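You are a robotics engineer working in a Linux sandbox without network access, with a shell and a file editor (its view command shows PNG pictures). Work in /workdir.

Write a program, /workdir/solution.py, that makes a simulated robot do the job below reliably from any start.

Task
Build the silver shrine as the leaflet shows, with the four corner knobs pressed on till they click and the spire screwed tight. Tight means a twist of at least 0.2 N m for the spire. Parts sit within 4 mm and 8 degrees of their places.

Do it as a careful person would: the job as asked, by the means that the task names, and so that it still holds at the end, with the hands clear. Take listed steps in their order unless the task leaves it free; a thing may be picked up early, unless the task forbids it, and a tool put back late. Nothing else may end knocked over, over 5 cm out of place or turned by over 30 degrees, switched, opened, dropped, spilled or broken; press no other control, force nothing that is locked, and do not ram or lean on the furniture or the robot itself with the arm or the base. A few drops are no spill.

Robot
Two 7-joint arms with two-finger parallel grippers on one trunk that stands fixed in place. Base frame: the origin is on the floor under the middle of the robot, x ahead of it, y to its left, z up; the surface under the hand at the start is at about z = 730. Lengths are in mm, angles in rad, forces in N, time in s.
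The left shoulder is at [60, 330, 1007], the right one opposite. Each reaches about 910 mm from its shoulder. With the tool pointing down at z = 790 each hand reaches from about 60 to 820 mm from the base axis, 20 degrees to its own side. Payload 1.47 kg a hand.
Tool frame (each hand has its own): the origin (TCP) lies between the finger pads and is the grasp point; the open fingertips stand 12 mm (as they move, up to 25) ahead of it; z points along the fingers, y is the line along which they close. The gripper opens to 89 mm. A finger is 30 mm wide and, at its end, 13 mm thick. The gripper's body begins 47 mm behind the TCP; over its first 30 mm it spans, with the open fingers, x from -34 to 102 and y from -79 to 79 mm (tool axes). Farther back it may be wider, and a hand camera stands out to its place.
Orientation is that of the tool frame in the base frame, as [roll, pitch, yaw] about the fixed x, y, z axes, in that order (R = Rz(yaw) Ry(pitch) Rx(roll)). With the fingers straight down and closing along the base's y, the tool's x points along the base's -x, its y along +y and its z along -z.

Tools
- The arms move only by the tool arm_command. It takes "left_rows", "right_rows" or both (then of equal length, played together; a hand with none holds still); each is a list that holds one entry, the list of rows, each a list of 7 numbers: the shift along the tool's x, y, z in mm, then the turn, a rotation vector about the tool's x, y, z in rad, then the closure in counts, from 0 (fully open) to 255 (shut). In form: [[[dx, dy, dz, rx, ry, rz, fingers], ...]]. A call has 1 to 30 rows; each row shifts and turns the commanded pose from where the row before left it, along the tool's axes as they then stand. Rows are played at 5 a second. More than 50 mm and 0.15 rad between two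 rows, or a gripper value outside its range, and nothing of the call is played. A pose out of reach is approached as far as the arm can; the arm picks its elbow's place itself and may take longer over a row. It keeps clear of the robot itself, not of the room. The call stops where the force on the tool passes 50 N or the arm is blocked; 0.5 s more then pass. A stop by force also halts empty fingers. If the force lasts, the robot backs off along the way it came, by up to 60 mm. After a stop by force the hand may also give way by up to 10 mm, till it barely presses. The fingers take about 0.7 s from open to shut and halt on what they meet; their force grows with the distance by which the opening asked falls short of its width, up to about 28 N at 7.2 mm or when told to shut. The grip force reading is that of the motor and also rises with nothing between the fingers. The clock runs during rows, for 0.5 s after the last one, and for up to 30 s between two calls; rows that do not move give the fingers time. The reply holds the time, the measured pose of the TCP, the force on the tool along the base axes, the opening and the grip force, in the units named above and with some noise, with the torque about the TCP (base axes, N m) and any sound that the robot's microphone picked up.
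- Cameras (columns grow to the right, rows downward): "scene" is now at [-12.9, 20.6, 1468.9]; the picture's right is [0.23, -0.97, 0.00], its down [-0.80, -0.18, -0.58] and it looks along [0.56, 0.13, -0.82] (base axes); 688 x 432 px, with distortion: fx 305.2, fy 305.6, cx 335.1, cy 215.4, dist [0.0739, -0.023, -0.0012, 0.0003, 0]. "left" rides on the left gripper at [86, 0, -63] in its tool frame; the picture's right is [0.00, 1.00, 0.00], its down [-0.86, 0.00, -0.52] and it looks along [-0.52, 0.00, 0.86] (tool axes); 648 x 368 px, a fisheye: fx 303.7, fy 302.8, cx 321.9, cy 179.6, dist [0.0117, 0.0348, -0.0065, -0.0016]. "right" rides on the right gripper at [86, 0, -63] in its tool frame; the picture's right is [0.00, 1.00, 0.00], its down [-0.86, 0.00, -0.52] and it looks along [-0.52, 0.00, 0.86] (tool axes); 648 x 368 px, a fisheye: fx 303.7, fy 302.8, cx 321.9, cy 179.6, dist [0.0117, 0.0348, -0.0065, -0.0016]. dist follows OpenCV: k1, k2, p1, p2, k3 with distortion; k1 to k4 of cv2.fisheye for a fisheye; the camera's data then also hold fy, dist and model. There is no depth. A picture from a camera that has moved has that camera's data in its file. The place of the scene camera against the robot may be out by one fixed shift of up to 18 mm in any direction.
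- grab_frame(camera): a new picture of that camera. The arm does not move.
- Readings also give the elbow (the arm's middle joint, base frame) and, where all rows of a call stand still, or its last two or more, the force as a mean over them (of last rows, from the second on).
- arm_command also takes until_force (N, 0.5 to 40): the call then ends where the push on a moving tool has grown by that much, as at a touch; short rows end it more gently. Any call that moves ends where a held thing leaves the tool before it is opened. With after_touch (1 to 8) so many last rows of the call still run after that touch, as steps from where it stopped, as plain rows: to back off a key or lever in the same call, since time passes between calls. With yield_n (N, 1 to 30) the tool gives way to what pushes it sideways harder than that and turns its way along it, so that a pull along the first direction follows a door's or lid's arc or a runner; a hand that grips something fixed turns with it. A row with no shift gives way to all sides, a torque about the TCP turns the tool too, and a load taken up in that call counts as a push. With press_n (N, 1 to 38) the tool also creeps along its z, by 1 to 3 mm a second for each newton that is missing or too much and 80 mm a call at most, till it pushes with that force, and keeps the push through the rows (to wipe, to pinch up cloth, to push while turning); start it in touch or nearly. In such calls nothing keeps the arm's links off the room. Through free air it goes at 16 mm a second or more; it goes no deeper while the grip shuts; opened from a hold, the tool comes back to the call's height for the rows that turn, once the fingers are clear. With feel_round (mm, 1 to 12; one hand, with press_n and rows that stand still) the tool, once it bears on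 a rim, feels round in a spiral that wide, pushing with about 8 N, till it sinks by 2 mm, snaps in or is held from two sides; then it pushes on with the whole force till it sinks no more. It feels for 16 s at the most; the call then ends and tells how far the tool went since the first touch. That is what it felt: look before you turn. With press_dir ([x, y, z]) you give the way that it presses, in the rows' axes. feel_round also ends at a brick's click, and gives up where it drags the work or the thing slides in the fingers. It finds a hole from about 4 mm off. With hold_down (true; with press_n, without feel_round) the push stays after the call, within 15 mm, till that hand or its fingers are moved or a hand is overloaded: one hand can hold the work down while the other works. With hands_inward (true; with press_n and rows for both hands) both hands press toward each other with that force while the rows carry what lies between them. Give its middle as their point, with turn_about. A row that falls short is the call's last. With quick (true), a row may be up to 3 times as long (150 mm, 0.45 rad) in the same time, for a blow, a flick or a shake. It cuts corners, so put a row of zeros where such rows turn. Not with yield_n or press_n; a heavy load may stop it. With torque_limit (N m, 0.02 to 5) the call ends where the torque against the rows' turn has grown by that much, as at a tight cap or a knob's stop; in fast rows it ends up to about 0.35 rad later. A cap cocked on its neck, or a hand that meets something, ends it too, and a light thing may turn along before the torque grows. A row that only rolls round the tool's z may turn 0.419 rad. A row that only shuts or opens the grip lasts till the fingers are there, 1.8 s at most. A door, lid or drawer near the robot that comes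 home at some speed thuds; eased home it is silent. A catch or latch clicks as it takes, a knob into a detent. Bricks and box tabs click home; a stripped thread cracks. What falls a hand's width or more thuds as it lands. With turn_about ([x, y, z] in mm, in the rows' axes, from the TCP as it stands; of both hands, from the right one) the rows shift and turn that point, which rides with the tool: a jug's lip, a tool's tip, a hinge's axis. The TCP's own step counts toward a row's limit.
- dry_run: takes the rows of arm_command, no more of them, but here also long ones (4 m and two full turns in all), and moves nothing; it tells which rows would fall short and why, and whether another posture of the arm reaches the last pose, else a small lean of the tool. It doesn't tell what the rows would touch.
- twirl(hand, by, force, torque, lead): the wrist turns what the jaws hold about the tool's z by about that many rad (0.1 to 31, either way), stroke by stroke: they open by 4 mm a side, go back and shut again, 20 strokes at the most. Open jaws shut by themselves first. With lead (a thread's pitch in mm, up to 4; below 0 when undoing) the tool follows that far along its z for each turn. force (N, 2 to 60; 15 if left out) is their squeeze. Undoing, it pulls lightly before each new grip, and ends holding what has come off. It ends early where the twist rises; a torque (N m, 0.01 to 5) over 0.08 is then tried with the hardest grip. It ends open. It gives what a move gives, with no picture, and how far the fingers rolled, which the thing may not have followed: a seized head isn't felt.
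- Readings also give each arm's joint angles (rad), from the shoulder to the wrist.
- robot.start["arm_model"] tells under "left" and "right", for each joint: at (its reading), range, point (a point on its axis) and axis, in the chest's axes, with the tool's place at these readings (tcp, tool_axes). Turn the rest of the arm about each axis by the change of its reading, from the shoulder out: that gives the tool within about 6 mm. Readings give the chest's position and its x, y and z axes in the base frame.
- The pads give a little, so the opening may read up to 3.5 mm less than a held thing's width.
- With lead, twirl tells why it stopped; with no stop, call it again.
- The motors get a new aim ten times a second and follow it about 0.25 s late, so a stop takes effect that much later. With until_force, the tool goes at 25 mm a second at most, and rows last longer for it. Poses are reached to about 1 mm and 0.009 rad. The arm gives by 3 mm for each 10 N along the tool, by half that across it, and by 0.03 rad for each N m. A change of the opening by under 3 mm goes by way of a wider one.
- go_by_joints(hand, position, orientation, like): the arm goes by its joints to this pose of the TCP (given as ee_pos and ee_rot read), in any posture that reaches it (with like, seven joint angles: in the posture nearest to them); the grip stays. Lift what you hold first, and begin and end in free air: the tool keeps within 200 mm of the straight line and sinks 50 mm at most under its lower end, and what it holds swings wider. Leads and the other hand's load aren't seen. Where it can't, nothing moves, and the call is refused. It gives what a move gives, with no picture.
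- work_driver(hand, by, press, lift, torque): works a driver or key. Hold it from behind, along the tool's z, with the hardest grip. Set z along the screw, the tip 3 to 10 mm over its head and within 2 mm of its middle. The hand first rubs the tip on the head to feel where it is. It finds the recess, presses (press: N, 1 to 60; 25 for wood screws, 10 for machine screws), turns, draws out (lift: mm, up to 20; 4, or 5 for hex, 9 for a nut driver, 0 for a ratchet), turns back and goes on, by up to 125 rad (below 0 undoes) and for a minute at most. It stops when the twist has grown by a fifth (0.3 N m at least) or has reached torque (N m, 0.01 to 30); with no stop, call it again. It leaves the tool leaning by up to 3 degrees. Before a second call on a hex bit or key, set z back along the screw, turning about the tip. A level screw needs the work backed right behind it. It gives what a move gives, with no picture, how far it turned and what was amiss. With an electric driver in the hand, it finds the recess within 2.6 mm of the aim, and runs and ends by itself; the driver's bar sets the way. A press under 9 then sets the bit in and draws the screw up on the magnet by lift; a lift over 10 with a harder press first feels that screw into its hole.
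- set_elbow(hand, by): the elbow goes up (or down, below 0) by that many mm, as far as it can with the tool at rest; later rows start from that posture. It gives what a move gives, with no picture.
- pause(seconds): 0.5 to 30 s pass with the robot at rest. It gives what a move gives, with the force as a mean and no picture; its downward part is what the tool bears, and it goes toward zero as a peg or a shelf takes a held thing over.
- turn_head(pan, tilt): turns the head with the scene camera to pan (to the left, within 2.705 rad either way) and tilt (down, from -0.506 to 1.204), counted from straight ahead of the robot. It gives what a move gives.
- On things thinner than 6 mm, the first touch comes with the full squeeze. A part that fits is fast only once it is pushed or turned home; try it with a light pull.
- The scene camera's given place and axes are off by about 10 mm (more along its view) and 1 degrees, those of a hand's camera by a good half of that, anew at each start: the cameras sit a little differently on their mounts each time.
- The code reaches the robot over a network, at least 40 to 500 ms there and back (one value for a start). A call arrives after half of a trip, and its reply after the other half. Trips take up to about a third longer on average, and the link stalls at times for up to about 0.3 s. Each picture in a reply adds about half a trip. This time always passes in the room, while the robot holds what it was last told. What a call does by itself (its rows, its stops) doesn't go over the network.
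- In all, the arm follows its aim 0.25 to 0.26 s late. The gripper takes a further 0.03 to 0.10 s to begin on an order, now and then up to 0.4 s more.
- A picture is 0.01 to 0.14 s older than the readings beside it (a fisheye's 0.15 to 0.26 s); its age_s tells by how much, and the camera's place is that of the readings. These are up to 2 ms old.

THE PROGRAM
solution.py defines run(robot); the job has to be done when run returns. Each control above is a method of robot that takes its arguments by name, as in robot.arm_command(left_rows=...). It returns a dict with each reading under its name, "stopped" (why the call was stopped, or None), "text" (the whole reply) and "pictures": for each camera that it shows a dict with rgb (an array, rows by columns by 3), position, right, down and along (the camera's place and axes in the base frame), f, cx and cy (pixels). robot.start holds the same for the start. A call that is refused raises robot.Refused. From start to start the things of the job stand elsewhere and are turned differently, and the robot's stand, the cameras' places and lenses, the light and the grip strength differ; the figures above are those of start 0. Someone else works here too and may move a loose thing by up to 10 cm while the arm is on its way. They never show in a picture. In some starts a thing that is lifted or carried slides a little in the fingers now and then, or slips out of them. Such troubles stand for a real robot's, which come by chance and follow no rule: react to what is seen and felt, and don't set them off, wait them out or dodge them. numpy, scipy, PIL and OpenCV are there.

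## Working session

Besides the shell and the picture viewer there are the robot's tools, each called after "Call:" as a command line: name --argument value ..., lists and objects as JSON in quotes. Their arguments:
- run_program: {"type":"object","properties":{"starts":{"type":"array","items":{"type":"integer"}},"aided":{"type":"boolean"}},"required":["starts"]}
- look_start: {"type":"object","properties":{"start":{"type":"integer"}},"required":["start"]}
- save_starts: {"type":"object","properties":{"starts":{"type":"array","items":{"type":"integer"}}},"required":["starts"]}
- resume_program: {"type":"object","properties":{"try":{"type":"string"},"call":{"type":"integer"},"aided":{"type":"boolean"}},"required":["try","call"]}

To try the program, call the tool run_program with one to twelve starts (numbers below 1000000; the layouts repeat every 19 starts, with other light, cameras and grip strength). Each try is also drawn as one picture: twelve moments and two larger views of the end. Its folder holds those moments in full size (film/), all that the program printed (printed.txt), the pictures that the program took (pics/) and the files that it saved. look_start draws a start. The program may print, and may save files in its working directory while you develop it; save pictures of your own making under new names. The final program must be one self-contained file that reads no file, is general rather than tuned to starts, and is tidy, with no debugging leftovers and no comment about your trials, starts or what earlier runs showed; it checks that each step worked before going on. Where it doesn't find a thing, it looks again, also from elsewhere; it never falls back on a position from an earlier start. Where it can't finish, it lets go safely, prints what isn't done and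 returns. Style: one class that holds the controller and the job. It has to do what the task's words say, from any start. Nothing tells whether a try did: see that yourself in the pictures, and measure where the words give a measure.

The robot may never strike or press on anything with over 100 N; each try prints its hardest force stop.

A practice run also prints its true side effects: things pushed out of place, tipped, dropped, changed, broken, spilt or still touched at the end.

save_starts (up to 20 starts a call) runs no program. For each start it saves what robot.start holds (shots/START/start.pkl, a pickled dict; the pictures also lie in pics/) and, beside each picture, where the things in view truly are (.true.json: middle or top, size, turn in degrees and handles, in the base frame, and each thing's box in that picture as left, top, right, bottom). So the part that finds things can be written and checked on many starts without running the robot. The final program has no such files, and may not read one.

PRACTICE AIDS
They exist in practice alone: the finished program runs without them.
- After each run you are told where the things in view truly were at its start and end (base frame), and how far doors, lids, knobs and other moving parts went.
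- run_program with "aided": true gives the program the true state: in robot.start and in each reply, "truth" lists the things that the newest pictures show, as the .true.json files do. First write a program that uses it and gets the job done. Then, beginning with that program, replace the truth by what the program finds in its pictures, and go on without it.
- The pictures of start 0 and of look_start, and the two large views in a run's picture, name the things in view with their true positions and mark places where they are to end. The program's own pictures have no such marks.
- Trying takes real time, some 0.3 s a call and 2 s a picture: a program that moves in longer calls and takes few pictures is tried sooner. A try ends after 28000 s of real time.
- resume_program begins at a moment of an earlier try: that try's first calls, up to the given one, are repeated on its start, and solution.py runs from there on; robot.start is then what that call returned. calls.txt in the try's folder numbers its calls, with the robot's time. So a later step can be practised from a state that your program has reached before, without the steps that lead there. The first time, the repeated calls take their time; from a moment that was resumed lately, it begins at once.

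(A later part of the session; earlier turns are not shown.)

```bash
cd /workdir && ls && wc -l src/*.py dev/tail.py && cat src/a_head.py
```

```text
__pycache__
data
dev
final.py
pics
runs
shots
solution.py
src
start0
  399 src/a_head.py
  192 src/b_move.py
  178 src/c_see.py
  155 src/d_find.py
   68 src/e_plan.py
  156 src/f_job.py
   63 dev/tail.py
 1211 total
"""Builds the silver shrine of the leaflet with both arms and their hand cameras.

Lengths are in mm and angles in rad. A pose is a 4 x 4 matrix. A thing's own
frame has its origin in the middle of the face that it stands on, z upward.
"""
import functools
import itertools
from types import SimpleNamespace as Record

import cv2
import numpy as np
from numpy.linalg import inv, norm
from scipy.optimize import linear_sum_assignment
from scipy.spatial.transform import Rotation

UP = np.array([0.0, 0.0, 1.0])
SIDE = {"left": 1, "right": -1}
OTHER = {"left": "right", "right": "left"}
TABLE_Z = 730.0
MAT_Z = 745.0
PLATFORM_HEIGHT = 36.0
TRAY_HALF = np.array([370, 185])
MAP_CORNER = np.array([50, -800])
MAP_SHAPE = (1000, 1650)
CAMERA = np.array([86.0, 0.0, -63.0])
GAZE = np.array([-0.5165, 0.0, 0.8563])
OPEN = 88.8
FINGER = ((9, 8, 0), (15, 42, 8), (24, 52, 42))  # thickness, from and to how far behind the tip
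LEANS = (0, 0.2, -0.2, 0.4, -0.4, 0.65, -0.65)
MARGINS = ((12, 0), (7, 0.3), (4, 0.8), (2, 1.6), (0, 4))  # room around the hand, and its cost
LEVEL = (3, 3, 0.05, 0.001, 0.001, 0.04)  # how far a thing that stands level may shift and turn in a fit
# Tool poses over the platform: turn, pitch, height, shift ahead and aside.
CALIBRATION_POSES = ((2.4, 0, 210, 0, 0), (1.6, 0, 210, 90, 60), (0.8, 0.5, 210, -60, -60), (0, 0, 210, 90, -60),
                     (-0.8, 0.4, 210, 0, 60), (-1.6, 0, 210, 0, 0), (-2.4, 0, 210, 90, 0), (-2.4, 0, 125, 0, 0),
                     (-0.8, 0, 125, 20, 0), (0.8, 0, 125, 0, 0), (2.4, 0, 125, 20, 0))
TINTS = {"silver": (1, 0.98, 0.94), "gold": (1, 0.75, 0.26), "red": (1, 0.22, 0.27),
         "wood": (1, 0.8, 0.56), "blue": (0.5, 0.62, 1)}


# ---------------------------------------------------------------- geometry

def rot(vector):
    return cv2.Rodrigues(np.asarray(vector, float))[0]


def rotvec(matrix):
    return Rotation.from_matrix(matrix[:3, :3]).as_rotvec()


def pose(position=(0, 0, 0), turn=0.0):
    """Pose from a position and a yaw angle, a rotation vector or a rotation matrix."""
    result = np.eye(4)
    turn = turn * UP if np.ndim(turn) == 0 else np.asarray(turn)
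    result[:3, :3] = rot(turn) if turn.ndim == 1 else turn
    result[:3, 3] = position
    return result


def twist(x):
    return pose(x[:3], x[3:6])


def apply(frame, points):
    return np.asarray(points, float) @ frame[:3, :3].T + frame[:3, 3]


def shifted(frame, vector):
    return pose(frame[:3, 3] + vector, frame[:3, :3])


def unit(vector):
    return vector / (norm(vector, axis=-1, keepdims=True) + 1e-12)


def bearing(vector):
    return np.arctan2(vector[1], vector[0])


def tilt(frame):
    return np.arccos(np.clip(frame[2, 2], -1, 1))


def downward(position, heading, pitch=0.0):
    """Tool pose with the fingers down, the camera toward heading, pitched about the jaws' line."""
    return pose(position, rot(heading * UP) @ np.diag([1.0, -1, -1]) @ rot([0, pitch, 0]))


def fingertip(width):
    """How far the fingertips stand ahead of the TCP at this opening."""
    return np.sqrt(54.3 ** 2 - ((width - 18) / 2) ** 2) - 29.1


def ramp(x, low, high):
    return np.clip((x - low) / (high - low), 0, 1)


# ------------------------------------------------------------------ shapes

def rectangle(x, y, dx, dy, z=0.0):
    return np.array([(x + a * dx / 2, y + b * dy / 2, z)
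                     for a, b in ((-1, -1), (1, -1), (1, 1), (-1, 1))])


def ring(x, y, radius, z=0.0, corners=20):
    angles = np.arange(corners) * 2 * np.pi / corners
    return np.c_[x + radius * np.cos(angles), y + radius * np.sin(angles), np.full(corners, z)]


def box(x, y, dx, dy, low, high):
    return np.vstack([rectangle(x, y, dx, dy, low), rectangle(x, y, dx, dy, high)])


def turned(*profile):
    """Convex pieces of a round body, from (radius, height) pairs."""
    return [np.vstack([ring(0, 0, *a), ring(0, 0, *b)]) for a, b in zip(profile, profile[1:])]


def cut_out(*profile):
    """Convex pieces of an upright plate, from (half width, height) pairs."""
    return [np.vstack([rectangle(0, 0, 2 * a[0], 4, a[1]), rectangle(0, 0, 2 * b[0], 4, b[1])])
            for a, b in zip(profile, profile[1:]) if b[1] > a[1]]


def rims(*polygons):
    """Points and tangents along the rims of holes."""
    samples = []
    for polygon in polygons:
        for a, b in zip(polygon, np.roll(polygon, -1, 0)):
            count = max(1, int(norm(b - a) / 2.5))
            samples += [np.r_[a + (b - a) * (i + 0.5) / count, unit(b - a)] for i in range(count)]
    return np.array(samples)


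def shell(low, high, step):
    """Points on the faces of a box."""
    axes = [np.linspace(a, b, int(np.ceil((b - a) / step)) + 1) for a, b in zip(low, high)]
    points = np.stack(np.meshgrid(*axes), -1).reshape(-1, 3)
    return points[(np.isclose(points, low) | np.isclose(points, high)).any(1)]


def finger_pieces(width):
    """The fingers and their links, in the tool frame."""
    tip = fingertip(width)
    return [box(0, side * (width + thick) / 2, 30, thick, tip - back, tip - front)
            for side in (-1, 1) for thick, back, front in FINGER]


@functools.lru_cache(64)
def hand_points(narrow, wide):
    """Points on the hand, in its tool frame, while its opening goes from narrow to wide."""
    tip = fingertip(narrow)
    boxes = [((-34, -56, -77), (34, 56, -47), 6), ((-60, -60, -128), (40, 60, -77), 6),
             ((34, -25, -128), (106, 25, -47), 6), ((-55, -55, -260), (55, 55, -128), 12),
             ((-15, -wide / 2 - 34, -47), (15, wide / 2 + 34, min(tip - 52, -30)), 5)]
    for side, (thick, back, front) in itertools.product((-1, 1), FINGER):
        inner, outer = sorted((side * narrow / 2, side * (wide / 2 + thick)))
        boxes.append(((-15, inner, tip - back), (15, outer, tip - front), 3))
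    return np.vstack([shell(*b) for b in boxes])


def grasp(shape, heading, lean):
    """The tool's pose in a part's frame, with the fingers' lowest corner as low as it may be."""
    width, contact, lowest = shape.grip
    inset = min(15, (contact - lowest) / (2 * abs(np.sin(lean)) + 1e-9))
    depth = (contact - lowest - inset * abs(np.sin(lean))) / np.cos(lean)
    return downward(contact * UP, heading, lean) @ pose((np.sign(lean) * (15 - inset), 0, depth - fingertip(width)))


def approach(tool):
    """The steepest direction in which open fingers can leave a part."""
    return unit(UP - tool[2, 1] * tool[:3, 1])


def kind(skins, turns=0, grip=None, entry=0.0, holes=None, unseen=(), solid=None, jaws=24, leans=LEANS):
    """Describes a kind of thing.

    skins: its convex pieces by material; turns: how many turns about z look
    alike (0 if round); grip: width, height of the contact and lowest height of
    the fingertips; entry: how far it sinks from first touch to its seat;
    holes: rims that show in pictures; unseen: pieces that only count as
    obstacles; solid: pieces that stand for the whole thing as an obstacle;
    jaws: in how many headings it can be gripped; leans: how the tool may lean on it.
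    """
    pieces = solid or [p for skin in skins.values() for p in skin] + list(unseen)
    points = np.vstack([shell(p.min(0), p.max(0), 12) for p in pieces])
    low, high = points.min(0), points.max(0)
    return Record(skins=skins, turns=turns, grip=grip, entry=entry, holes=holes, pieces=pieces,
                  points=points, middle=(low + high) / 2, size=high - low, material=next(iter(skins)),
                  headings=np.arange(jaws) * 2 * np.pi / jaws, leans=leans,
                  rise=max(50, high[2] - grip[2] + 15) if grip else 0)


CORNERS = [(-75, 52), (75, 52), (-75, -52), (75, -52)]
LEAFLET_LEAN = pose(turn=(-0.5, 0, 0))
KINDS = {
    "tray": kind(
        {"blue": [rectangle(0, 0, 728, 358)],
         "wood": [box(45, 130, 80, 26, 0, 20), box(-215, 80, 40, 40, 0, 16), box(-53, 105, 28, 86, 0, 14),
                  box(237.5, 120, 205, 32, 0, 20), box(240, 20, 200, 24, 0, 20),
                  box(240, -60, 200, 24, 0, 19)]},
        turns=1, unseen=[box(0, 0, 740, 370, -15, 0), box(-605, 0, 400, 900, -15, 17),
                         box(-645, 0, 400, 900, -15, 80)]),
    "leaflet": kind(
        {"silver": [apply(LEAFLET_LEAN, box(0, 0, 424, 0, 0, 320))]}, turns=1,
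        solid=[apply(LEAFLET_LEAN, box(0, 0, 424, 4, z, z + 8)) for z in range(0, 320, 8)]),
    "platform": kind(
        {"silver": [rectangle(0, 0, 190, 150)]}, turns=1,
        holes=rims(*[rectangle(x, y, 13.4, 13.4) for x, y in CORNERS],
                   rectangle(-75, 0, 7.4, 33.2), rectangle(75, 0, 7.4, 33.2), rectangle(0, 52, 53.2, 7.4),
                   ring(0, 8, 7.6), ring(-36, -42, 5.9), ring(36, -42, 5.9)),
        unseen=[box(0, -86, 70, 22, -36, -12)]),
    "arch": kind(
        {"silver": cut_out((25, -15), (25, 0), (52, 0), (52, 42), (49, 48), (49.5, 56), (47, 61), (40.5, 66),
                           (39, 72), (35, 77), (26, 81), (21, 86), (16, 88), (0, 90)),
         "red": cut_out((48, 3), (48, 42), (45, 58), (34, 73), (15, 84))},
        turns=2, jaws=2, grip=(4, 62, 50), entry=15),
    "seat": kind(
        {"gold": turned((6, -12), (6, 0), (26.5, 0), (26.5, 3), (23.5, 12.5), (26.2, 17), (28, 26))},
        grip=(56, 14, 2), entry=12),
    "cushion": kind({"red": turned((19.7, 0), (22.5, 3), (22.5, 14.5), (19.7, 18))}, grip=(45, 13, 7.5), entry=6),
    "vase": kind(
        {"silver": turned((4, -10), (4, 0), (8.5, 0), (9, 3), (11, 11), (10, 19), (6, 23), (9.5, 31))},
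        grip=(21, 11, 3), entry=10),
    "railing": kind(
        {"silver": cut_out((15, -14), (15, 0), (39, 0), (39, 26), (35, 29))},
        turns=2, jaws=2, grip=(4, 18, 8), entry=14),
    "pillar": kind(
        {"silver": [box(0, 0, 10, 10, -15, 0), box(0, 0, 19, 19, 0, 13), box(0, 0, 19, 19, 97, 105)]
         + turned((8, 13), (10, 20), (10, 26), (7, 33), (7, 88), (9, 97)),
         "gold": turned((2.75, 105), (2.75, 125))},
        turns=4, jaws=4, grip=(19, 101, 88), entry=15),
    "canopy": kind(
        {"silver": [rectangle(0, 0, 180, 134, 12)], "gold": turned((3, 36), (3, 86))},
        turns=2, grip=(48, 28, 19), entry=20,
        holes=rims(*[ring(x, y, 4, 12, 12) for x, y in CORNERS],
                   rectangle(0, -52, 33.2, 7.4, 12), rectangle(0, 52, 33.2, 7.4, 12)),
        unseen=[box(0, 0, 180, 134, 0, 12)] + turned((30, 12), (24, 18), (24, 36))),
    "knob": kind(
        {"gold": turned((9, 0), (9, 11.5), (5.5, 12.5), (8.2, 17), (4.3, 21.5), (0, 30))},
        grip=(18, 7, 2), entry=8),
    "gable": kind(
        {"gold": cut_out((15, -12), (15, 0), (40, 0), (40, 7), (32, 12), (27.5, 19), (18, 22), (0, 37))},
        turns=2, jaws=2, grip=(4, 21, 12), entry=12),
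    "dome": kind(
        {"silver": turned((23.5, 0), (23.5, 3), (26.5, 6), (28.5, 12), (27.4, 18), (24.5, 23), (19, 30),
                          (11.5, 36), (11.5, 42))},
        grip=(56, 12, 4), entry=50),
    "spire": kind(
        {"gold": turned((12.8, 0), (12.8, 13), (7.5, 14.5), (10.5, 17), (11.5, 21), (10.5, 24),
                        (7, 27.5), (4, 31), (3, 37), (0, 42.5))},
        grip=(25.5, 7, 2), entry=2, leans=(0,)),
}

# Where parts stand in the tray's racks, and how many lie loose.
RACKS = {
    "arch": [pose((45, 130, 20))],
    "seat": [pose((-215, 80, 16))],
    "vase": [pose((-53, y, 14)) for y in (78, 132)],
    "railing": [pose((x, -60, 19)) for x in (185, 295)],
    "pillar": [pose((x, 120, 20)) for x in (155, 210, 265, 320)],
    "gable": [pose((x, 20, 20)) for x in (185, 295)],
}
LOOSE = {"canopy": 1, "cushion": 1, "dome": 1, "spire": 1, "knob": 4}

# The leaflet's steps: the kind of part, the thing that it goes on and its places there.
STEPS = [
    ("arch", "platform", [pose((0, 52, 0))]),
    ("seat", "platform", [pose((0, 8, 0))]),
    ("cushion", "platform", [pose((0, 8, 20))]),
    ("vase", "platform", [pose((x, -42, 0)) for x in (-36, 36)]),
    ("railing", "platform", [pose((x, 0, 0), np.pi / 2) for x in (-75, 75)]),
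    ("pillar", "platform", [pose((x, y, 0)) for x, y in CORNERS]),
    ("canopy", "platform", [pose((0, 0, 105))]),
    ("knob", "canopy", [pose((x, y, 12)) for x, y in CORNERS]),
    ("gable", "canopy", [pose((0, y, 12)) for y in (52, -52)]),
    ("dome", "canopy", [pose((0, 0, 36))]),
    ("spire", "canopy", [pose((0, 0, 84))]),
]


# ---------------------------------------------------------------- pictures

def project(lens, points):
    """Pixels of points given in a fisheye camera's frame."""
    radius = np.hypot(points[..., 0], points[..., 1]) + 1e-9
    angle = np.arctan2(radius, points[..., 2])
    t = np.minimum(angle ** 2, 2.5)
    scale = angle * (1 + t * (lens[4] + t * (lens[5] + t * (lens[6] + t * lens[7])))) / radius
    return points[..., :2] * scale[..., None] * lens[:2] + lens[2:4]


def sample(image, pixels):
    """Values of an 8-bit image, from 0 to 1, at a two-dimensional array of pixels."""
    return cv2.remap(image, pixels.astype(np.float32), None, cv2.INTER_LINEAR) / np.float32(255)


def read_picture(picture, hand):
    """Turns a hand camera's picture into masks of the materials and of what the fingers leave clear."""
    smooth = cv2.GaussianBlur(picture["rgb"].astype(np.float32), (0, 0), 0.6)
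    logs, bright = np.log(smooth + 2), smooth.max(-1)
    red, blue = logs[..., 0] - logs[..., 1], logs[..., 2] - logs[..., 1]
    mat = (blue > 0.3) & (red < 0) & (bright > 35)
    if mat.sum() > 2000:
        red = red - np.clip(np.median(red[mat]) + 0.24, -0.15, 0.15)
        blue = blue - np.clip(np.median(blue[mat]) - 0.48, -0.15, 0.15)
    dark = (bright < 52) & (abs(blue) < 0.3) & (abs(red) < 0.25)
    dark[:170] = False
    labels = cv2.connectedComponents(cv2.morphologyEx(np.uint8(dark), cv2.MORPH_OPEN, np.ones((5, 5))))[1]
    rows, columns = np.indices(dark.shape)
    hidden = (labels > 0) & np.isin(labels, labels[-4])
    hidden |= np.hypot(columns - picture["cx"], rows - picture["cy"]) > 330
    masks = {"clear": 1 - cv2.dilate(np.uint8(hidden), np.ones((5, 5))),
             "blue": ramp(blue - red, 0.25, 0.5),
             "wood": ramp(red - blue, 0.0, 0.4),
             "gold": ramp(-blue, 0.55, 0.8) * ramp(red, 0.7, 0.5),
             "red": ramp(red, 0.6, 0.9),
             "silver": ramp(abs(red - blue - 0.07), 0.4, 0.22) * ramp(bright, 25, 50)}
    u, _, vt = np.linalg.svd(np.array([picture["right"], picture["down"], picture["along"]], float).T)
    return Record(hand=hand, rgb=np.ascontiguousarray(picture["rgb"], np.uint8),
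                  masks={name: np.uint8(255 * mask) for name, mask in masks.items()},
                  given=pose(picture["position"], u @ vt),
                  lens=np.array([picture["f"], picture["fy"], picture["cx"], picture["cy"],
                                 *picture["dist"][:4]]))


def outline(pieces, seen):
    """Points and tangents of the outline of convex pieces whose pose before the camera is seen."""
    facing = pose(turn=np.cross(unit(apply(seen, pieces[0].mean(0))), UP)) @ seen
    samples, sides = [], []
    for piece in pieces:
        local = apply(facing, piece)
        flat = 300 * local[:, :2] / np.maximum(local[:, 2:], 5)
        i = cv2.convexHull(np.float32(flat), returnPoints=False)[:, 0]
        j = np.append(i[1:], i[0])
        edge, run = flat[j] - flat[i], piece[j] - piece[i]
        length = norm(edge, axis=1) + 1e-9
        normal = edge[:, ::-1] * (1, -1) / length[:, None]
        sides.append(np.column_stack([normal, -(normal * flat[i]).sum(1)]))
        ends = np.cumsum(length)
        along = np.arange(1.25, ends[-1], max(2.5, ends[-1] / 800))
        k = np.searchsorted(ends, along)
        share = (1 - (ends[k] - along) / length[k])[:, None]
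        samples.append(np.column_stack([piece[i][k] + share * run[k], unit(run)[k],
                                        flat[i][k] + share * edge[k] + 0.4 * normal[k], np.ones(len(k))]))
    samples = np.vstack(samples)
    firsts = np.cumsum([0] + [len(s) for s in sides[:-1]])
    outside = np.maximum.reduceat(samples[:, 6:] @ np.vstack(sides).T, firsts, axis=1).min(1) > 0
    return samples[outside, :6]


def find_edges(view, seen, samples, material, spread):
    """Looks across each sample for the picture's edge.

    Returns the samples' pixels and normals, and each edge's offset, strength and visibility.
    """
    pixels = project(view.lens, apply(seen, samples[:, :3]))
    tangent = unit(project(view.lens, apply(seen, samples[:, :3] + 0.1 * samples[:, 3:])) - pixels)
    normal = tangent[:, ::-1] * (1, -1)
    steps = 0.5 * np.arange(-int(5 * spread) - 5, int(5 * spread) + 6)
    at = pixels[:, None] + normal[:, None] * steps[:, None]
    colour = sum(sample(view.rgb, at + k * tangent[:, None]) for k in (-1, 0, 1)) / 3
    change = colour[:, 4:-2] - colour[:, 2:-4] + 0.3 * (colour[:, 5:-1] - colour[:, 1:-5])
    gate = 0.3
    if material:
        tint = unit(np.array(TINTS[material]))
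        change = change - 0.7 * (change @ tint)[..., None] * tint
        mask = sample(view.masks[material], at)
        gate = 0.12 + np.clip(mask[:, :-6] - mask[:, 6:], 0, 1)
    change, steps = norm(change, axis=-1), steps[3:-3]
    strength = gate * change / (change + 0.15 * colour.mean((1, 2))[:, None] + 0.016)
    strength[:, 1:-1] *= (change[:, 1:-1] >= change[:, :-2]) & (change[:, 1:-1] > change[:, 2:])
    strength[:, [0, -1]] = 0
    best = np.clip((strength * np.exp(-0.5 * (steps / spread) ** 2)).argmax(1), 1, len(steps) - 2)
    each = np.arange(len(best))
    before, peak, after = (change[each, best + k] for k in (-1, 0, 1))
    offset = steps[best] + 0.25 * np.clip((before - after) / np.minimum(before - 2 * peak + after, -1e-9), -1, 1)
    return pixels, normal, offset, strength[each, best], sample(view.masks["clear"], at).min(1) > 0.9


def heights(relief, points):
    """The relief's height under each point."""
    cells = np.clip(np.rint(points[..., :2] - MAP_CORNER).astype(int), 0, np.array(MAP_SHAPE) - 1)
    return relief[cells[..., 0], cells[..., 1]]


def above(relief, points):
    return (points[:, 2] > heights(relief, points)).all()


def in_sight(relief, points, eye):
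    """Which points the relief leaves in sight of the eye."""
    rays = points[:, None] + unit(eye - points)[:, None] * np.arange(3, 180, 3.0)[:, None]
    return (rays[..., 2] > heights(relief, rays) - 1.5).all(1)


def widened(relief, margin):
    return cv2.dilate(relief, cv2.getStructuringElement(cv2.MORPH_ELLIPSE, (2 * margin + 1,) * 2))
```

```bash
cd /workdir && cat src/b_move.py src/c_see.py
```

```text
class ShrineBuilder:
    """Moves the arms, keeps a model of the table from the hand cameras and builds the shrine."""

    def __init__(self, robot):
        self.robot = robot
        self.state = dict(robot.start)
        self.arms = robot.start["arm_model"]
        self.chest = pose(robot.start["chest position"], np.array(robot.start["chest axes"]).T)
        self.opening = {hand: OPEN for hand in SIDE}
        self.mounts = {hand: np.eye(4) for hand in SIDE}
        self.held = {hand: None for hand in SIDE}
        self.parked = {hand: False for hand in SIDE}
        self.calibrated = False
        self.things = []
        self.sounds = []

    # ------------------------------------------------------------------ arms

    def command(self, tool, **arguments):
        """Calls one of the robot's tools; returns why it stopped, if it did."""
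        reply = getattr(self.robot, tool)(**arguments)
        self.state.update(reply)
        if reply.get("heard"):
            self.sounds.append(str(reply["heard"]))
        return reply["stopped"]

    def heard(self, sound):
        return any(sound in entry for entry in self.sounds)

    def tcp(self, hand):
        return pose(self.state[hand + "_ee_pos"], Rotation.from_euler("xyz", self.state[hand + "_ee_rot"]).as_matrix())

    def joints(self, hand):
        return np.array(self.state[hand + "_joint angles"])

    def width(self, hand):
        return self.state[hand + "_width"]

    def shoulder(self, hand):
        return apply(self.chest, self.arms[hand]["point"][0])

    def outward(self, hand, point):
        """The heading from the shoulder toward a point."""
        return bearing(point - self.shoulder(hand))

    def forward(self, hand, angles):
        """The tool's pose, and a point on and the axis of each joint, at these angles."""
        arm = self.arms[hand]
        turn, shift, points, axes = self.chest[:3, :3], self.chest[:3, 3], [], []
        for point, axis, angle in zip(np.array(arm["point"]), unit(np.array(arm["axis"])), angles - arm["at"]):
            points.append(turn @ point + shift)
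            axes.append(turn @ axis)
            turn = turn @ rot(axis * angle)
            shift = points[-1] - turn @ point
        return pose(turn @ arm["tcp"] + shift, turn @ np.array(arm["tool_axes"]).T), np.array(points), np.array(axes)

    def posture(self, hand, goal):
        """Joint angles, with the elbow up, that reach a tool pose; None if there are none."""
        wrist = apply(goal, (0, 0, -250))
        if norm(wrist - self.shoulder(hand)) > 740:
            return None
        low, high = np.array(self.arms[hand]["range"]).T
        outward = self.outward(hand, wrist)
        roll = (outward - bearing(goal[:, 1]) + np.pi / 2) % (2 * np.pi) - np.pi
        angles = np.array([-SIDE[hand] * outward, 0, 0, 1.9, 0, 1.2, -SIDE[hand] * np.clip(roll, -2.7, 2.7)])
        upright = np.array([0, 0, 0.02, 0, 0, 0, 0])
        for _ in range(30):
            tool, points, axes = self.forward(hand, angles)
            error = np.concatenate([(goal - tool)[:3, 3] / 200, rotvec(goal[:3, :3] @ tool[:3, :3].T)])
            excess = angles - np.clip(angles, low + 0.3, high - 0.3)
            system = np.vstack([np.cross(axes, tool[:3, 3] - points).T / 200, axes.T,
                                np.diag(upright), 0.1 * np.diag(excess != 0), 0.02 * np.eye(7)])
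            wanted = np.concatenate([error, -upright * angles, -0.1 * excess, np.zeros(7)])
            step = np.linalg.solve(system.T @ system, system.T @ wanted)
            angles = angles + step * min(1, 0.4 / (abs(step).max() + 1e-12))
            if abs(step).max() < 3e-3:
                break
        inside = (angles > low + 0.12).all() and (angles < high - 0.12).all() and angles[3] > 0.45
        return angles if inside and norm(error) < 0.008 else None

    def arm_points(self, hand, angles):
        """Points around the wrist and the forearm."""
        points = self.forward(hand, angles)[1]
        middles = np.array([points[4], points[6], (points[3] + points[4]) / 2, points[3]])
        return (middles[:, None] + 65 * unit(shell((-1, -1, -1), (1, 1, 1), 0.5))).reshape(-1, 3)

    def row(self, hand, motion=(0, 0, 0, 0, 0, 0)):
        return [*map(float, motion), float(np.clip((OPEN - self.opening[hand]) / 0.349, 0, 255))]

    def play(self, hand, rows, **options):
        self.parked[hand] = False
        for first in range(0, len(rows), 30):
            stopped = self.command("arm_command", **{hand + "_rows": [rows[first:first + 30]]}, **options)
            if stopped:
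                return stopped
        return None

    def line(self, hand, goal, step=35, **options):
        """Moves the tool straight to a pose; returns why it stopped short, if it did."""
        now = self.tcp(hand)
        shift, turn = (goal - now)[:3, 3], rotvec(inv(now) @ goal)
        count = int(np.ceil(max(1, norm(shift) / step, norm(turn) / 0.14)))
        return self.play(hand, [self.row(hand, np.r_[shift @ now[:3, :3] @ rot(turn * i / count), turn] / count)
                                for i in range(count)], **options)

    def trim(self, hand, goal, tolerance=0.5):
        """Takes out what a move has left between the tool and its goal."""
        for _ in range(4):
            error = inv(goal) @ self.tcp(hand)
            if norm(error[:3, 3]) < tolerance and norm(rotvec(error)) < 0.008:
                return
            if self.line(hand, goal, until_force=8):
                return

    def jaws(self, hand, opening):
        self.opening[hand] = min(opening, OPEN)
        self.play(hand, [self.row(hand)])
        self.command("pause", seconds=0.5)

    def body(self, hand):
        """Points on the hand and on what it holds, in the tool frame."""
        part = self.held[hand]
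        points = hand_points(self.width(hand) if part else 18, min(self.width(hand), OPEN))[::3]
        return np.vstack([points, apply(part.hold, part.kind.points)]) if part else points

    def raised(self, hand, frame, level):
        """The pose at that height above a frame, drawn toward the shoulder as far as reach needs."""
        inward = unit((self.shoulder(hand) - frame[:3, 3]) * (1, 1, 0))
        for pull in range(0, 180, 20):
            higher = shifted(frame, pull * inward + (level - frame[2, 3]) * UP)
            angles = self.posture(hand, higher)
            if angles is not None:
                return higher, angles
        return None, None

    def route(self, hand, goal):
        """The lowest way to a goal that goes up, across by the joints and down; None if none is clear."""
        now, body, relief = self.tcp(hand), self.body(hand), self.relief()
        wide, close = widened(relief, 20) + 22, widened(relief, 1)
        for level in max(now[2, 3], goal[2, 3]) + np.arange(0, 330, 30):
            out, first = (now, self.joints(hand)) if level < now[2, 3] + 1 else self.raised(hand, now, level)
            back, last = self.raised(hand, goal, level)
            if out is None or back is None:
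                continue
            across = [first + share * (last - first) for share in np.linspace(0, 1, 25)]
            slanted = [shifted(a, share * (b - a)[:3, 3]) for a, b in ((now, out), (goal, back))
                       for share in np.linspace(0.1, 1, 10) if norm((b - a)[:2, 3]) > 1]
            if (all(above(wide, apply(self.forward(hand, angles)[0], body)) for angles in across)
                    and all(above(relief, self.arm_points(hand, angles)) for angles in across)
                    and all(above(close, apply(frame, body)) for frame in slanted)):
                return out, back, last
        return None

    def travel(self, hand, goal):
        """Takes the hand from free air to a pose in free air, clear of all known things."""
        for detour in (None, self.middle_pose(hand), self.rest_pose(hand)):
            if detour is not None:
                self.follow(hand, detour)
            if self.follow(hand, goal):
                return
        raise RuntimeError(f"the {hand} hand finds no way")

    def follow(self, hand, goal):
        way = self.route(hand, goal)
        if way is None:
            return False
        out, back, angles = way
        stopped = norm((out - self.tcp(hand))[:3, 3]) > 2 and self.line(hand, out)
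        if not stopped:
            self.parked[hand] = False
            try:
                stopped = self.command("go_by_joints", hand=hand, position=back[:3, 3].tolist(), like=angles.tolist(),
                                       orientation=Rotation.from_matrix(back[:3, :3]).as_euler("xyz").tolist())
            except self.robot.Refused:
                return False
        if not stopped and norm((goal - back)[:3, 3]) > 2:
            stopped = self.line(hand, goal, step=20)
        if stopped:
            raise RuntimeError(f"the {hand} hand was stopped on its way: {stopped}")
        return True

    def rest_pose(self, hand):
        return downward((330, SIDE[hand] * 500, 1100), -SIDE[hand] * np.pi / 2)

    def middle_pose(self, hand):
        return downward((430, SIDE[hand] * 250, 1140), 0)

    def park(self, hand):
        if not self.parked[hand]:
            self.travel(hand, self.rest_pose(hand))
            self.parked[hand] = True

    # ------------------------------------------------------------- the model

    def add(self, name, where, state, carrier=None):
        thing = Record(name=name, kind=KINDS[name], pose=where, state=state, carrier=carrier)
        self.things.append(thing)
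        return thing

    def named(self, name, *states):
        return [t for t in self.things if t.name == name and (not states or t.state in states)]

    def update(self, thing, where):
        """Gives a thing a new pose; what it carries goes along."""
        change = where @ inv(thing.pose)
        thing.pose = where
        for other in self.things:
            if other.carrier is thing:
                self.update(other, change @ other.pose)

    def relief(self, *without):
        """Height map of the table with all known things on it but these."""
        relief = np.full(MAP_SHAPE, TABLE_Z, np.float32)
        pieces = [apply(t.pose, piece) for t in self.things for piece in t.kind.pieces
                  if t.state not in ("held", "lost") and not any(t is w for w in without)]
        for piece in sorted(pieces, key=lambda p: p[:, 2].max()):
            corners = np.int32(np.rint(16 * (piece[:, :2] - MAP_CORNER)[:, ::-1]))
            cv2.fillConvexPoly(relief, cv2.convexHull(corners), float(piece[:, 2].max()), shift=4)
        return relief

    # ---------------------------------------------------------------- seeing

    def eye(self, view):
        """The camera's true pose for a picture."""
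        return view.given @ self.mounts[view.hand]

    def masked(self, view, pieces, grow):
        """A copy of a view in which these pieces, given in the base frame, count as not seen."""
        cover, before = np.zeros(view.rgb.shape[:2], np.uint8), inv(self.eye(view))
        for piece in pieces:
            points = apply(before, (piece[:, None] + piece[None, ::max(1, len(piece) // 8)]).reshape(-1, 3) / 2)
            points = np.vstack([points, apply(before, piece)])
            if points[:, 2].max() > 0:
                cv2.fillConvexPoly(cover, cv2.convexHull(np.int32(project(view.lens, points))), 255)
        clear = np.minimum(view.masks["clear"], 255 - cv2.dilate(cover, np.ones((2 * grow + 1,) * 2)))
        return Record(**{**vars(view), "masks": {**view.masks, "clear": clear}})

    def votes(self, views, material, points):
        """For a two-dimensional array of points, the share of the views that show the material there."""
        total, count = 0, 0
        for view in views:
            pixels = project(view.lens, np.float32(apply(inv(self.eye(view)), points)))
            clear = sample(view.masks["clear"], pixels)
            total, count = total + clear * sample(view.masks[material], pixels), count + clear
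        return np.float32(total / np.maximum(count, 1.5))

    def fit(self, shape, views, seen_by, sigma, spreads, relief=None):
        """Fits the numbers x so that the shape, at seen_by(x, view), lies on the pictures' edges.

        sigma is how far each number is expected to be from zero, spreads how
        many pixels from the shape an edge is looked for in each round.
        """
        count, sigma = len(sigma), np.array(sigma, float)
        x = np.zeros(count + len(views))
        for spread in spreads:
            rows, total = [np.zeros((0, len(x) + 3))], 0
            for index, view in enumerate(views):
                seen = seen_by(x[:count] * sigma, view)
                nudged = np.array([seen_by((x[:count] + 1e-3 * e) * sigma, view) for e in np.eye(count)])
                parts = [(material, outline(pieces, seen)) for material, pieces in shape.skins.items()]
                if shape.holes is not None and spread < 4:
                    parts.append((None, shape.holes))
                for material, samples in parts:
                    total += len(samples)
                    if relief is not None:
                        eye = self.eye(view)
                        samples = samples[in_sight(relief, apply(eye @ seen, samples[:, :3]), eye[:3, 3])]
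                    if not len(samples):
                        continue
                    pixels, normal, offset, strength, visible = find_edges(view, seen, samples, material, spread)
                    moved = samples[:, :3] @ nudged[:, :3, :3].transpose(0, 2, 1) + nudged[:, None, :3, 3]
                    slopes = np.zeros((len(samples), len(x)))
                    slopes[:, :count] = 1e3 * ((project(view.lens, moved) - pixels) * normal).sum(-1).T
                    slopes[:, count + index] = 0.7 if material else 0
                    offset = offset - slopes[:, count:] @ x[count:]
                    rows.append(np.column_stack([slopes, offset, strength, np.full(len(offset), index)])[visible])
            rows = np.vstack(rows)
            slopes, (offset, strength, source) = rows[:, :-3], rows[:, -3:].T
            step = np.zeros(len(x))
            for _ in range(5):
                weight = strength / (1 + ((offset - slopes @ step) / (0.4 * spread)) ** 2)
                normal_matrix = slopes.T @ (slopes * weight[:, None]) + np.eye(len(x))
                step = np.linalg.solve(normal_matrix, slopes.T @ (weight * offset) - x)
            x += step
        support = strength * np.exp(-0.5 * ((offset - slopes @ step) / 0.8) ** 2)
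        return Record(x=x[:count] * sigma, score=support.sum() / max(len(support), 0.3 * total, 1),
                      scores=[support[source == i].sum() / max((source == i).sum(), 20) for i in range(len(views))],
                      doubt=np.sqrt(np.diag(inv(normal_matrix)))[:count] * sigma)

    def refine(self, shape, guess, views, sigma, spreads=(6, 4, 2.5, 1.5, 1.2), relief=None, axes=np.eye(4)):
        """Fits a pose near the guess; sigma holds the shifts along and the turns about the axes."""
        pivot = pose(apply(guess, shape.middle), axes[:3, :3])
        local = inv(pivot) @ guess
        before = {id(view): inv(self.eye(view)) @ pivot for view in views}
        result = self.fit(shape, views, lambda x, view: before[id(view)] @ twist(x) @ local, sigma, spreads, relief)
        result.pose = pivot @ twist(result.x) @ local
        return result

    def best_views(self, views, point, count, relief=None):
        """The views that show a point from nearest and from the most different sides."""
        offers = []
        for view in views:
            eye = self.eye(view)
            around = project(view.lens, apply(inv(eye), point + ring(0, 0, 15)))
            if sample(view.masks["clear"], around[None]).mean() > 0.8 and (
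                    relief is None or in_sight(relief, point[None], eye[:3, 3])[0]):
                offers.append((view, eye[:3, 3] - point))
        chosen = []
        while offers and len(chosen) < count:
            worth = [min([norm(unit(ray) - unit(c[1])) for c in chosen] + [0.6]) / norm(ray) for _, ray in offers]
            chosen.append(offers.pop(np.argmax(worth)))
        return [view for view, _ in chosen]

    def scan(self, name, views, z, allowed=lambda point: True):
        """Poses, the likeliest first, where a map at height z shows the kind's main rectangle."""
        shape, step = KINDS[name], 5
        corner = shape.skins[shape.material][0].max(0)
        x, y = np.mgrid[150:850:step, -550:700:step]
        votes = self.votes(views, shape.material, np.stack([x, y, np.full(x.shape, z)], -1))
        reach = int(norm(corner[:2]) + 20) // step
        u, v = step * np.mgrid[-reach:reach + 1, -reach:reach + 1]
        yaws, responses = np.arange(0, np.pi, 12 / norm(corner)), []
        for yaw in yaws:
            beyond = np.maximum(abs(u * np.cos(yaw) + v * np.sin(yaw)) - corner[0],
                                abs(v * np.cos(yaw) - u * np.sin(yaw)) - corner[1])
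            inner, outer = beyond < 0, (beyond > 5) & (beyond < 22)
            responses.append(cv2.filter2D(votes, -1, np.float32(inner / inner.sum() - outer / outer.sum()),
                                          borderType=cv2.BORDER_CONSTANT))
        response, yaw = np.max(responses, 0), yaws[np.argmax(responses, 0)]
        peaks = np.argwhere((response == cv2.dilate(response, np.ones((21, 21)))) & (response > 0.25))
        peaks = [(i, j) for i, j in peaks if allowed(np.array([x[i, j], y[i, j], z]))]
        return [pose((x[i, j], y[i, j], z - corner[2]), yaw[i, j] + flip)
                for i, j in sorted(peaks, key=lambda p: -response[p[0], p[1]])[:3]
                for flip in (0, np.pi)[:3 - shape.turns]]

    def spots(self, name, views, middle, reach):
        """Points, the likeliest first, around which the views agree on a lump of the kind's material."""
        shape, step = KINDS[name], 3
        x, y = np.meshgrid(*[np.arange(m - r, m + r, step) for m, r in zip(middle, reach)], indexing="ij")
        levels = np.arange(TABLE_Z + 8, MAT_Z + PLATFORM_HEIGHT + 25, 7)
        size = np.median(shape.size) / step
        known = [apply(t.pose, piece) for t in self.things if t.state not in ("held", "lost")
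                 for piece in t.kind.skins.get(shape.material, [])]
        views = [self.masked(view, known, 3) for view in views]
        responses = []
        for z in levels:
            votes = self.votes(views, shape.material, np.stack([x, y, np.full(x.shape, z)], -1))
            responses.append(cv2.GaussianBlur(votes, (0, 0), size / 4) - 0.7 * cv2.GaussianBlur(votes, (0, 0), size))
        responses = np.array(responses)
        relief = self.relief()
        floor = heights(relief, np.stack([x, y], -1))
        responses[(levels[:, None, None] < floor + 2) | (levels[:, None, None] > floor + 0.6 * shape.size.max() + 18)] = 0
        response, z = responses.max(0), levels[responses.argmax(0)]
        peaks = np.argwhere((response == cv2.dilate(response, np.ones((7, 7)))) & (response > 0.15))
        return [(response[i, j], np.array([x[i, j], y[i, j], z[i, j]]))
                for i, j in sorted(peaks, key=lambda p: -response[p[0], p[1]])]

    def fit_with_mounts(self, shape, guess, views, spreads):
        """Fits a level thing's place together with the errors of the hand cameras' mounts."""
        def mounts(x):
            return {"left": self.mounts["left"] @ twist(x[4:10]), "right": self.mounts["right"] @ twist(x[10:])}

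        def seen_by(x, view):
            return inv(view.given @ mounts(x)[view.hand]) @ guess @ pose(x[:3], x[3])

        sigma = [10, 10, 0.1, 0.05] + 2 * [5, 5, 5, 0.006, 0.006, 0.006]
        result = self.fit(shape, views, seen_by, sigma, spreads)
        result.pose, result.mounts = guess @ pose(result.x[:3], result.x[3]), mounts(result.x)
        return result
```

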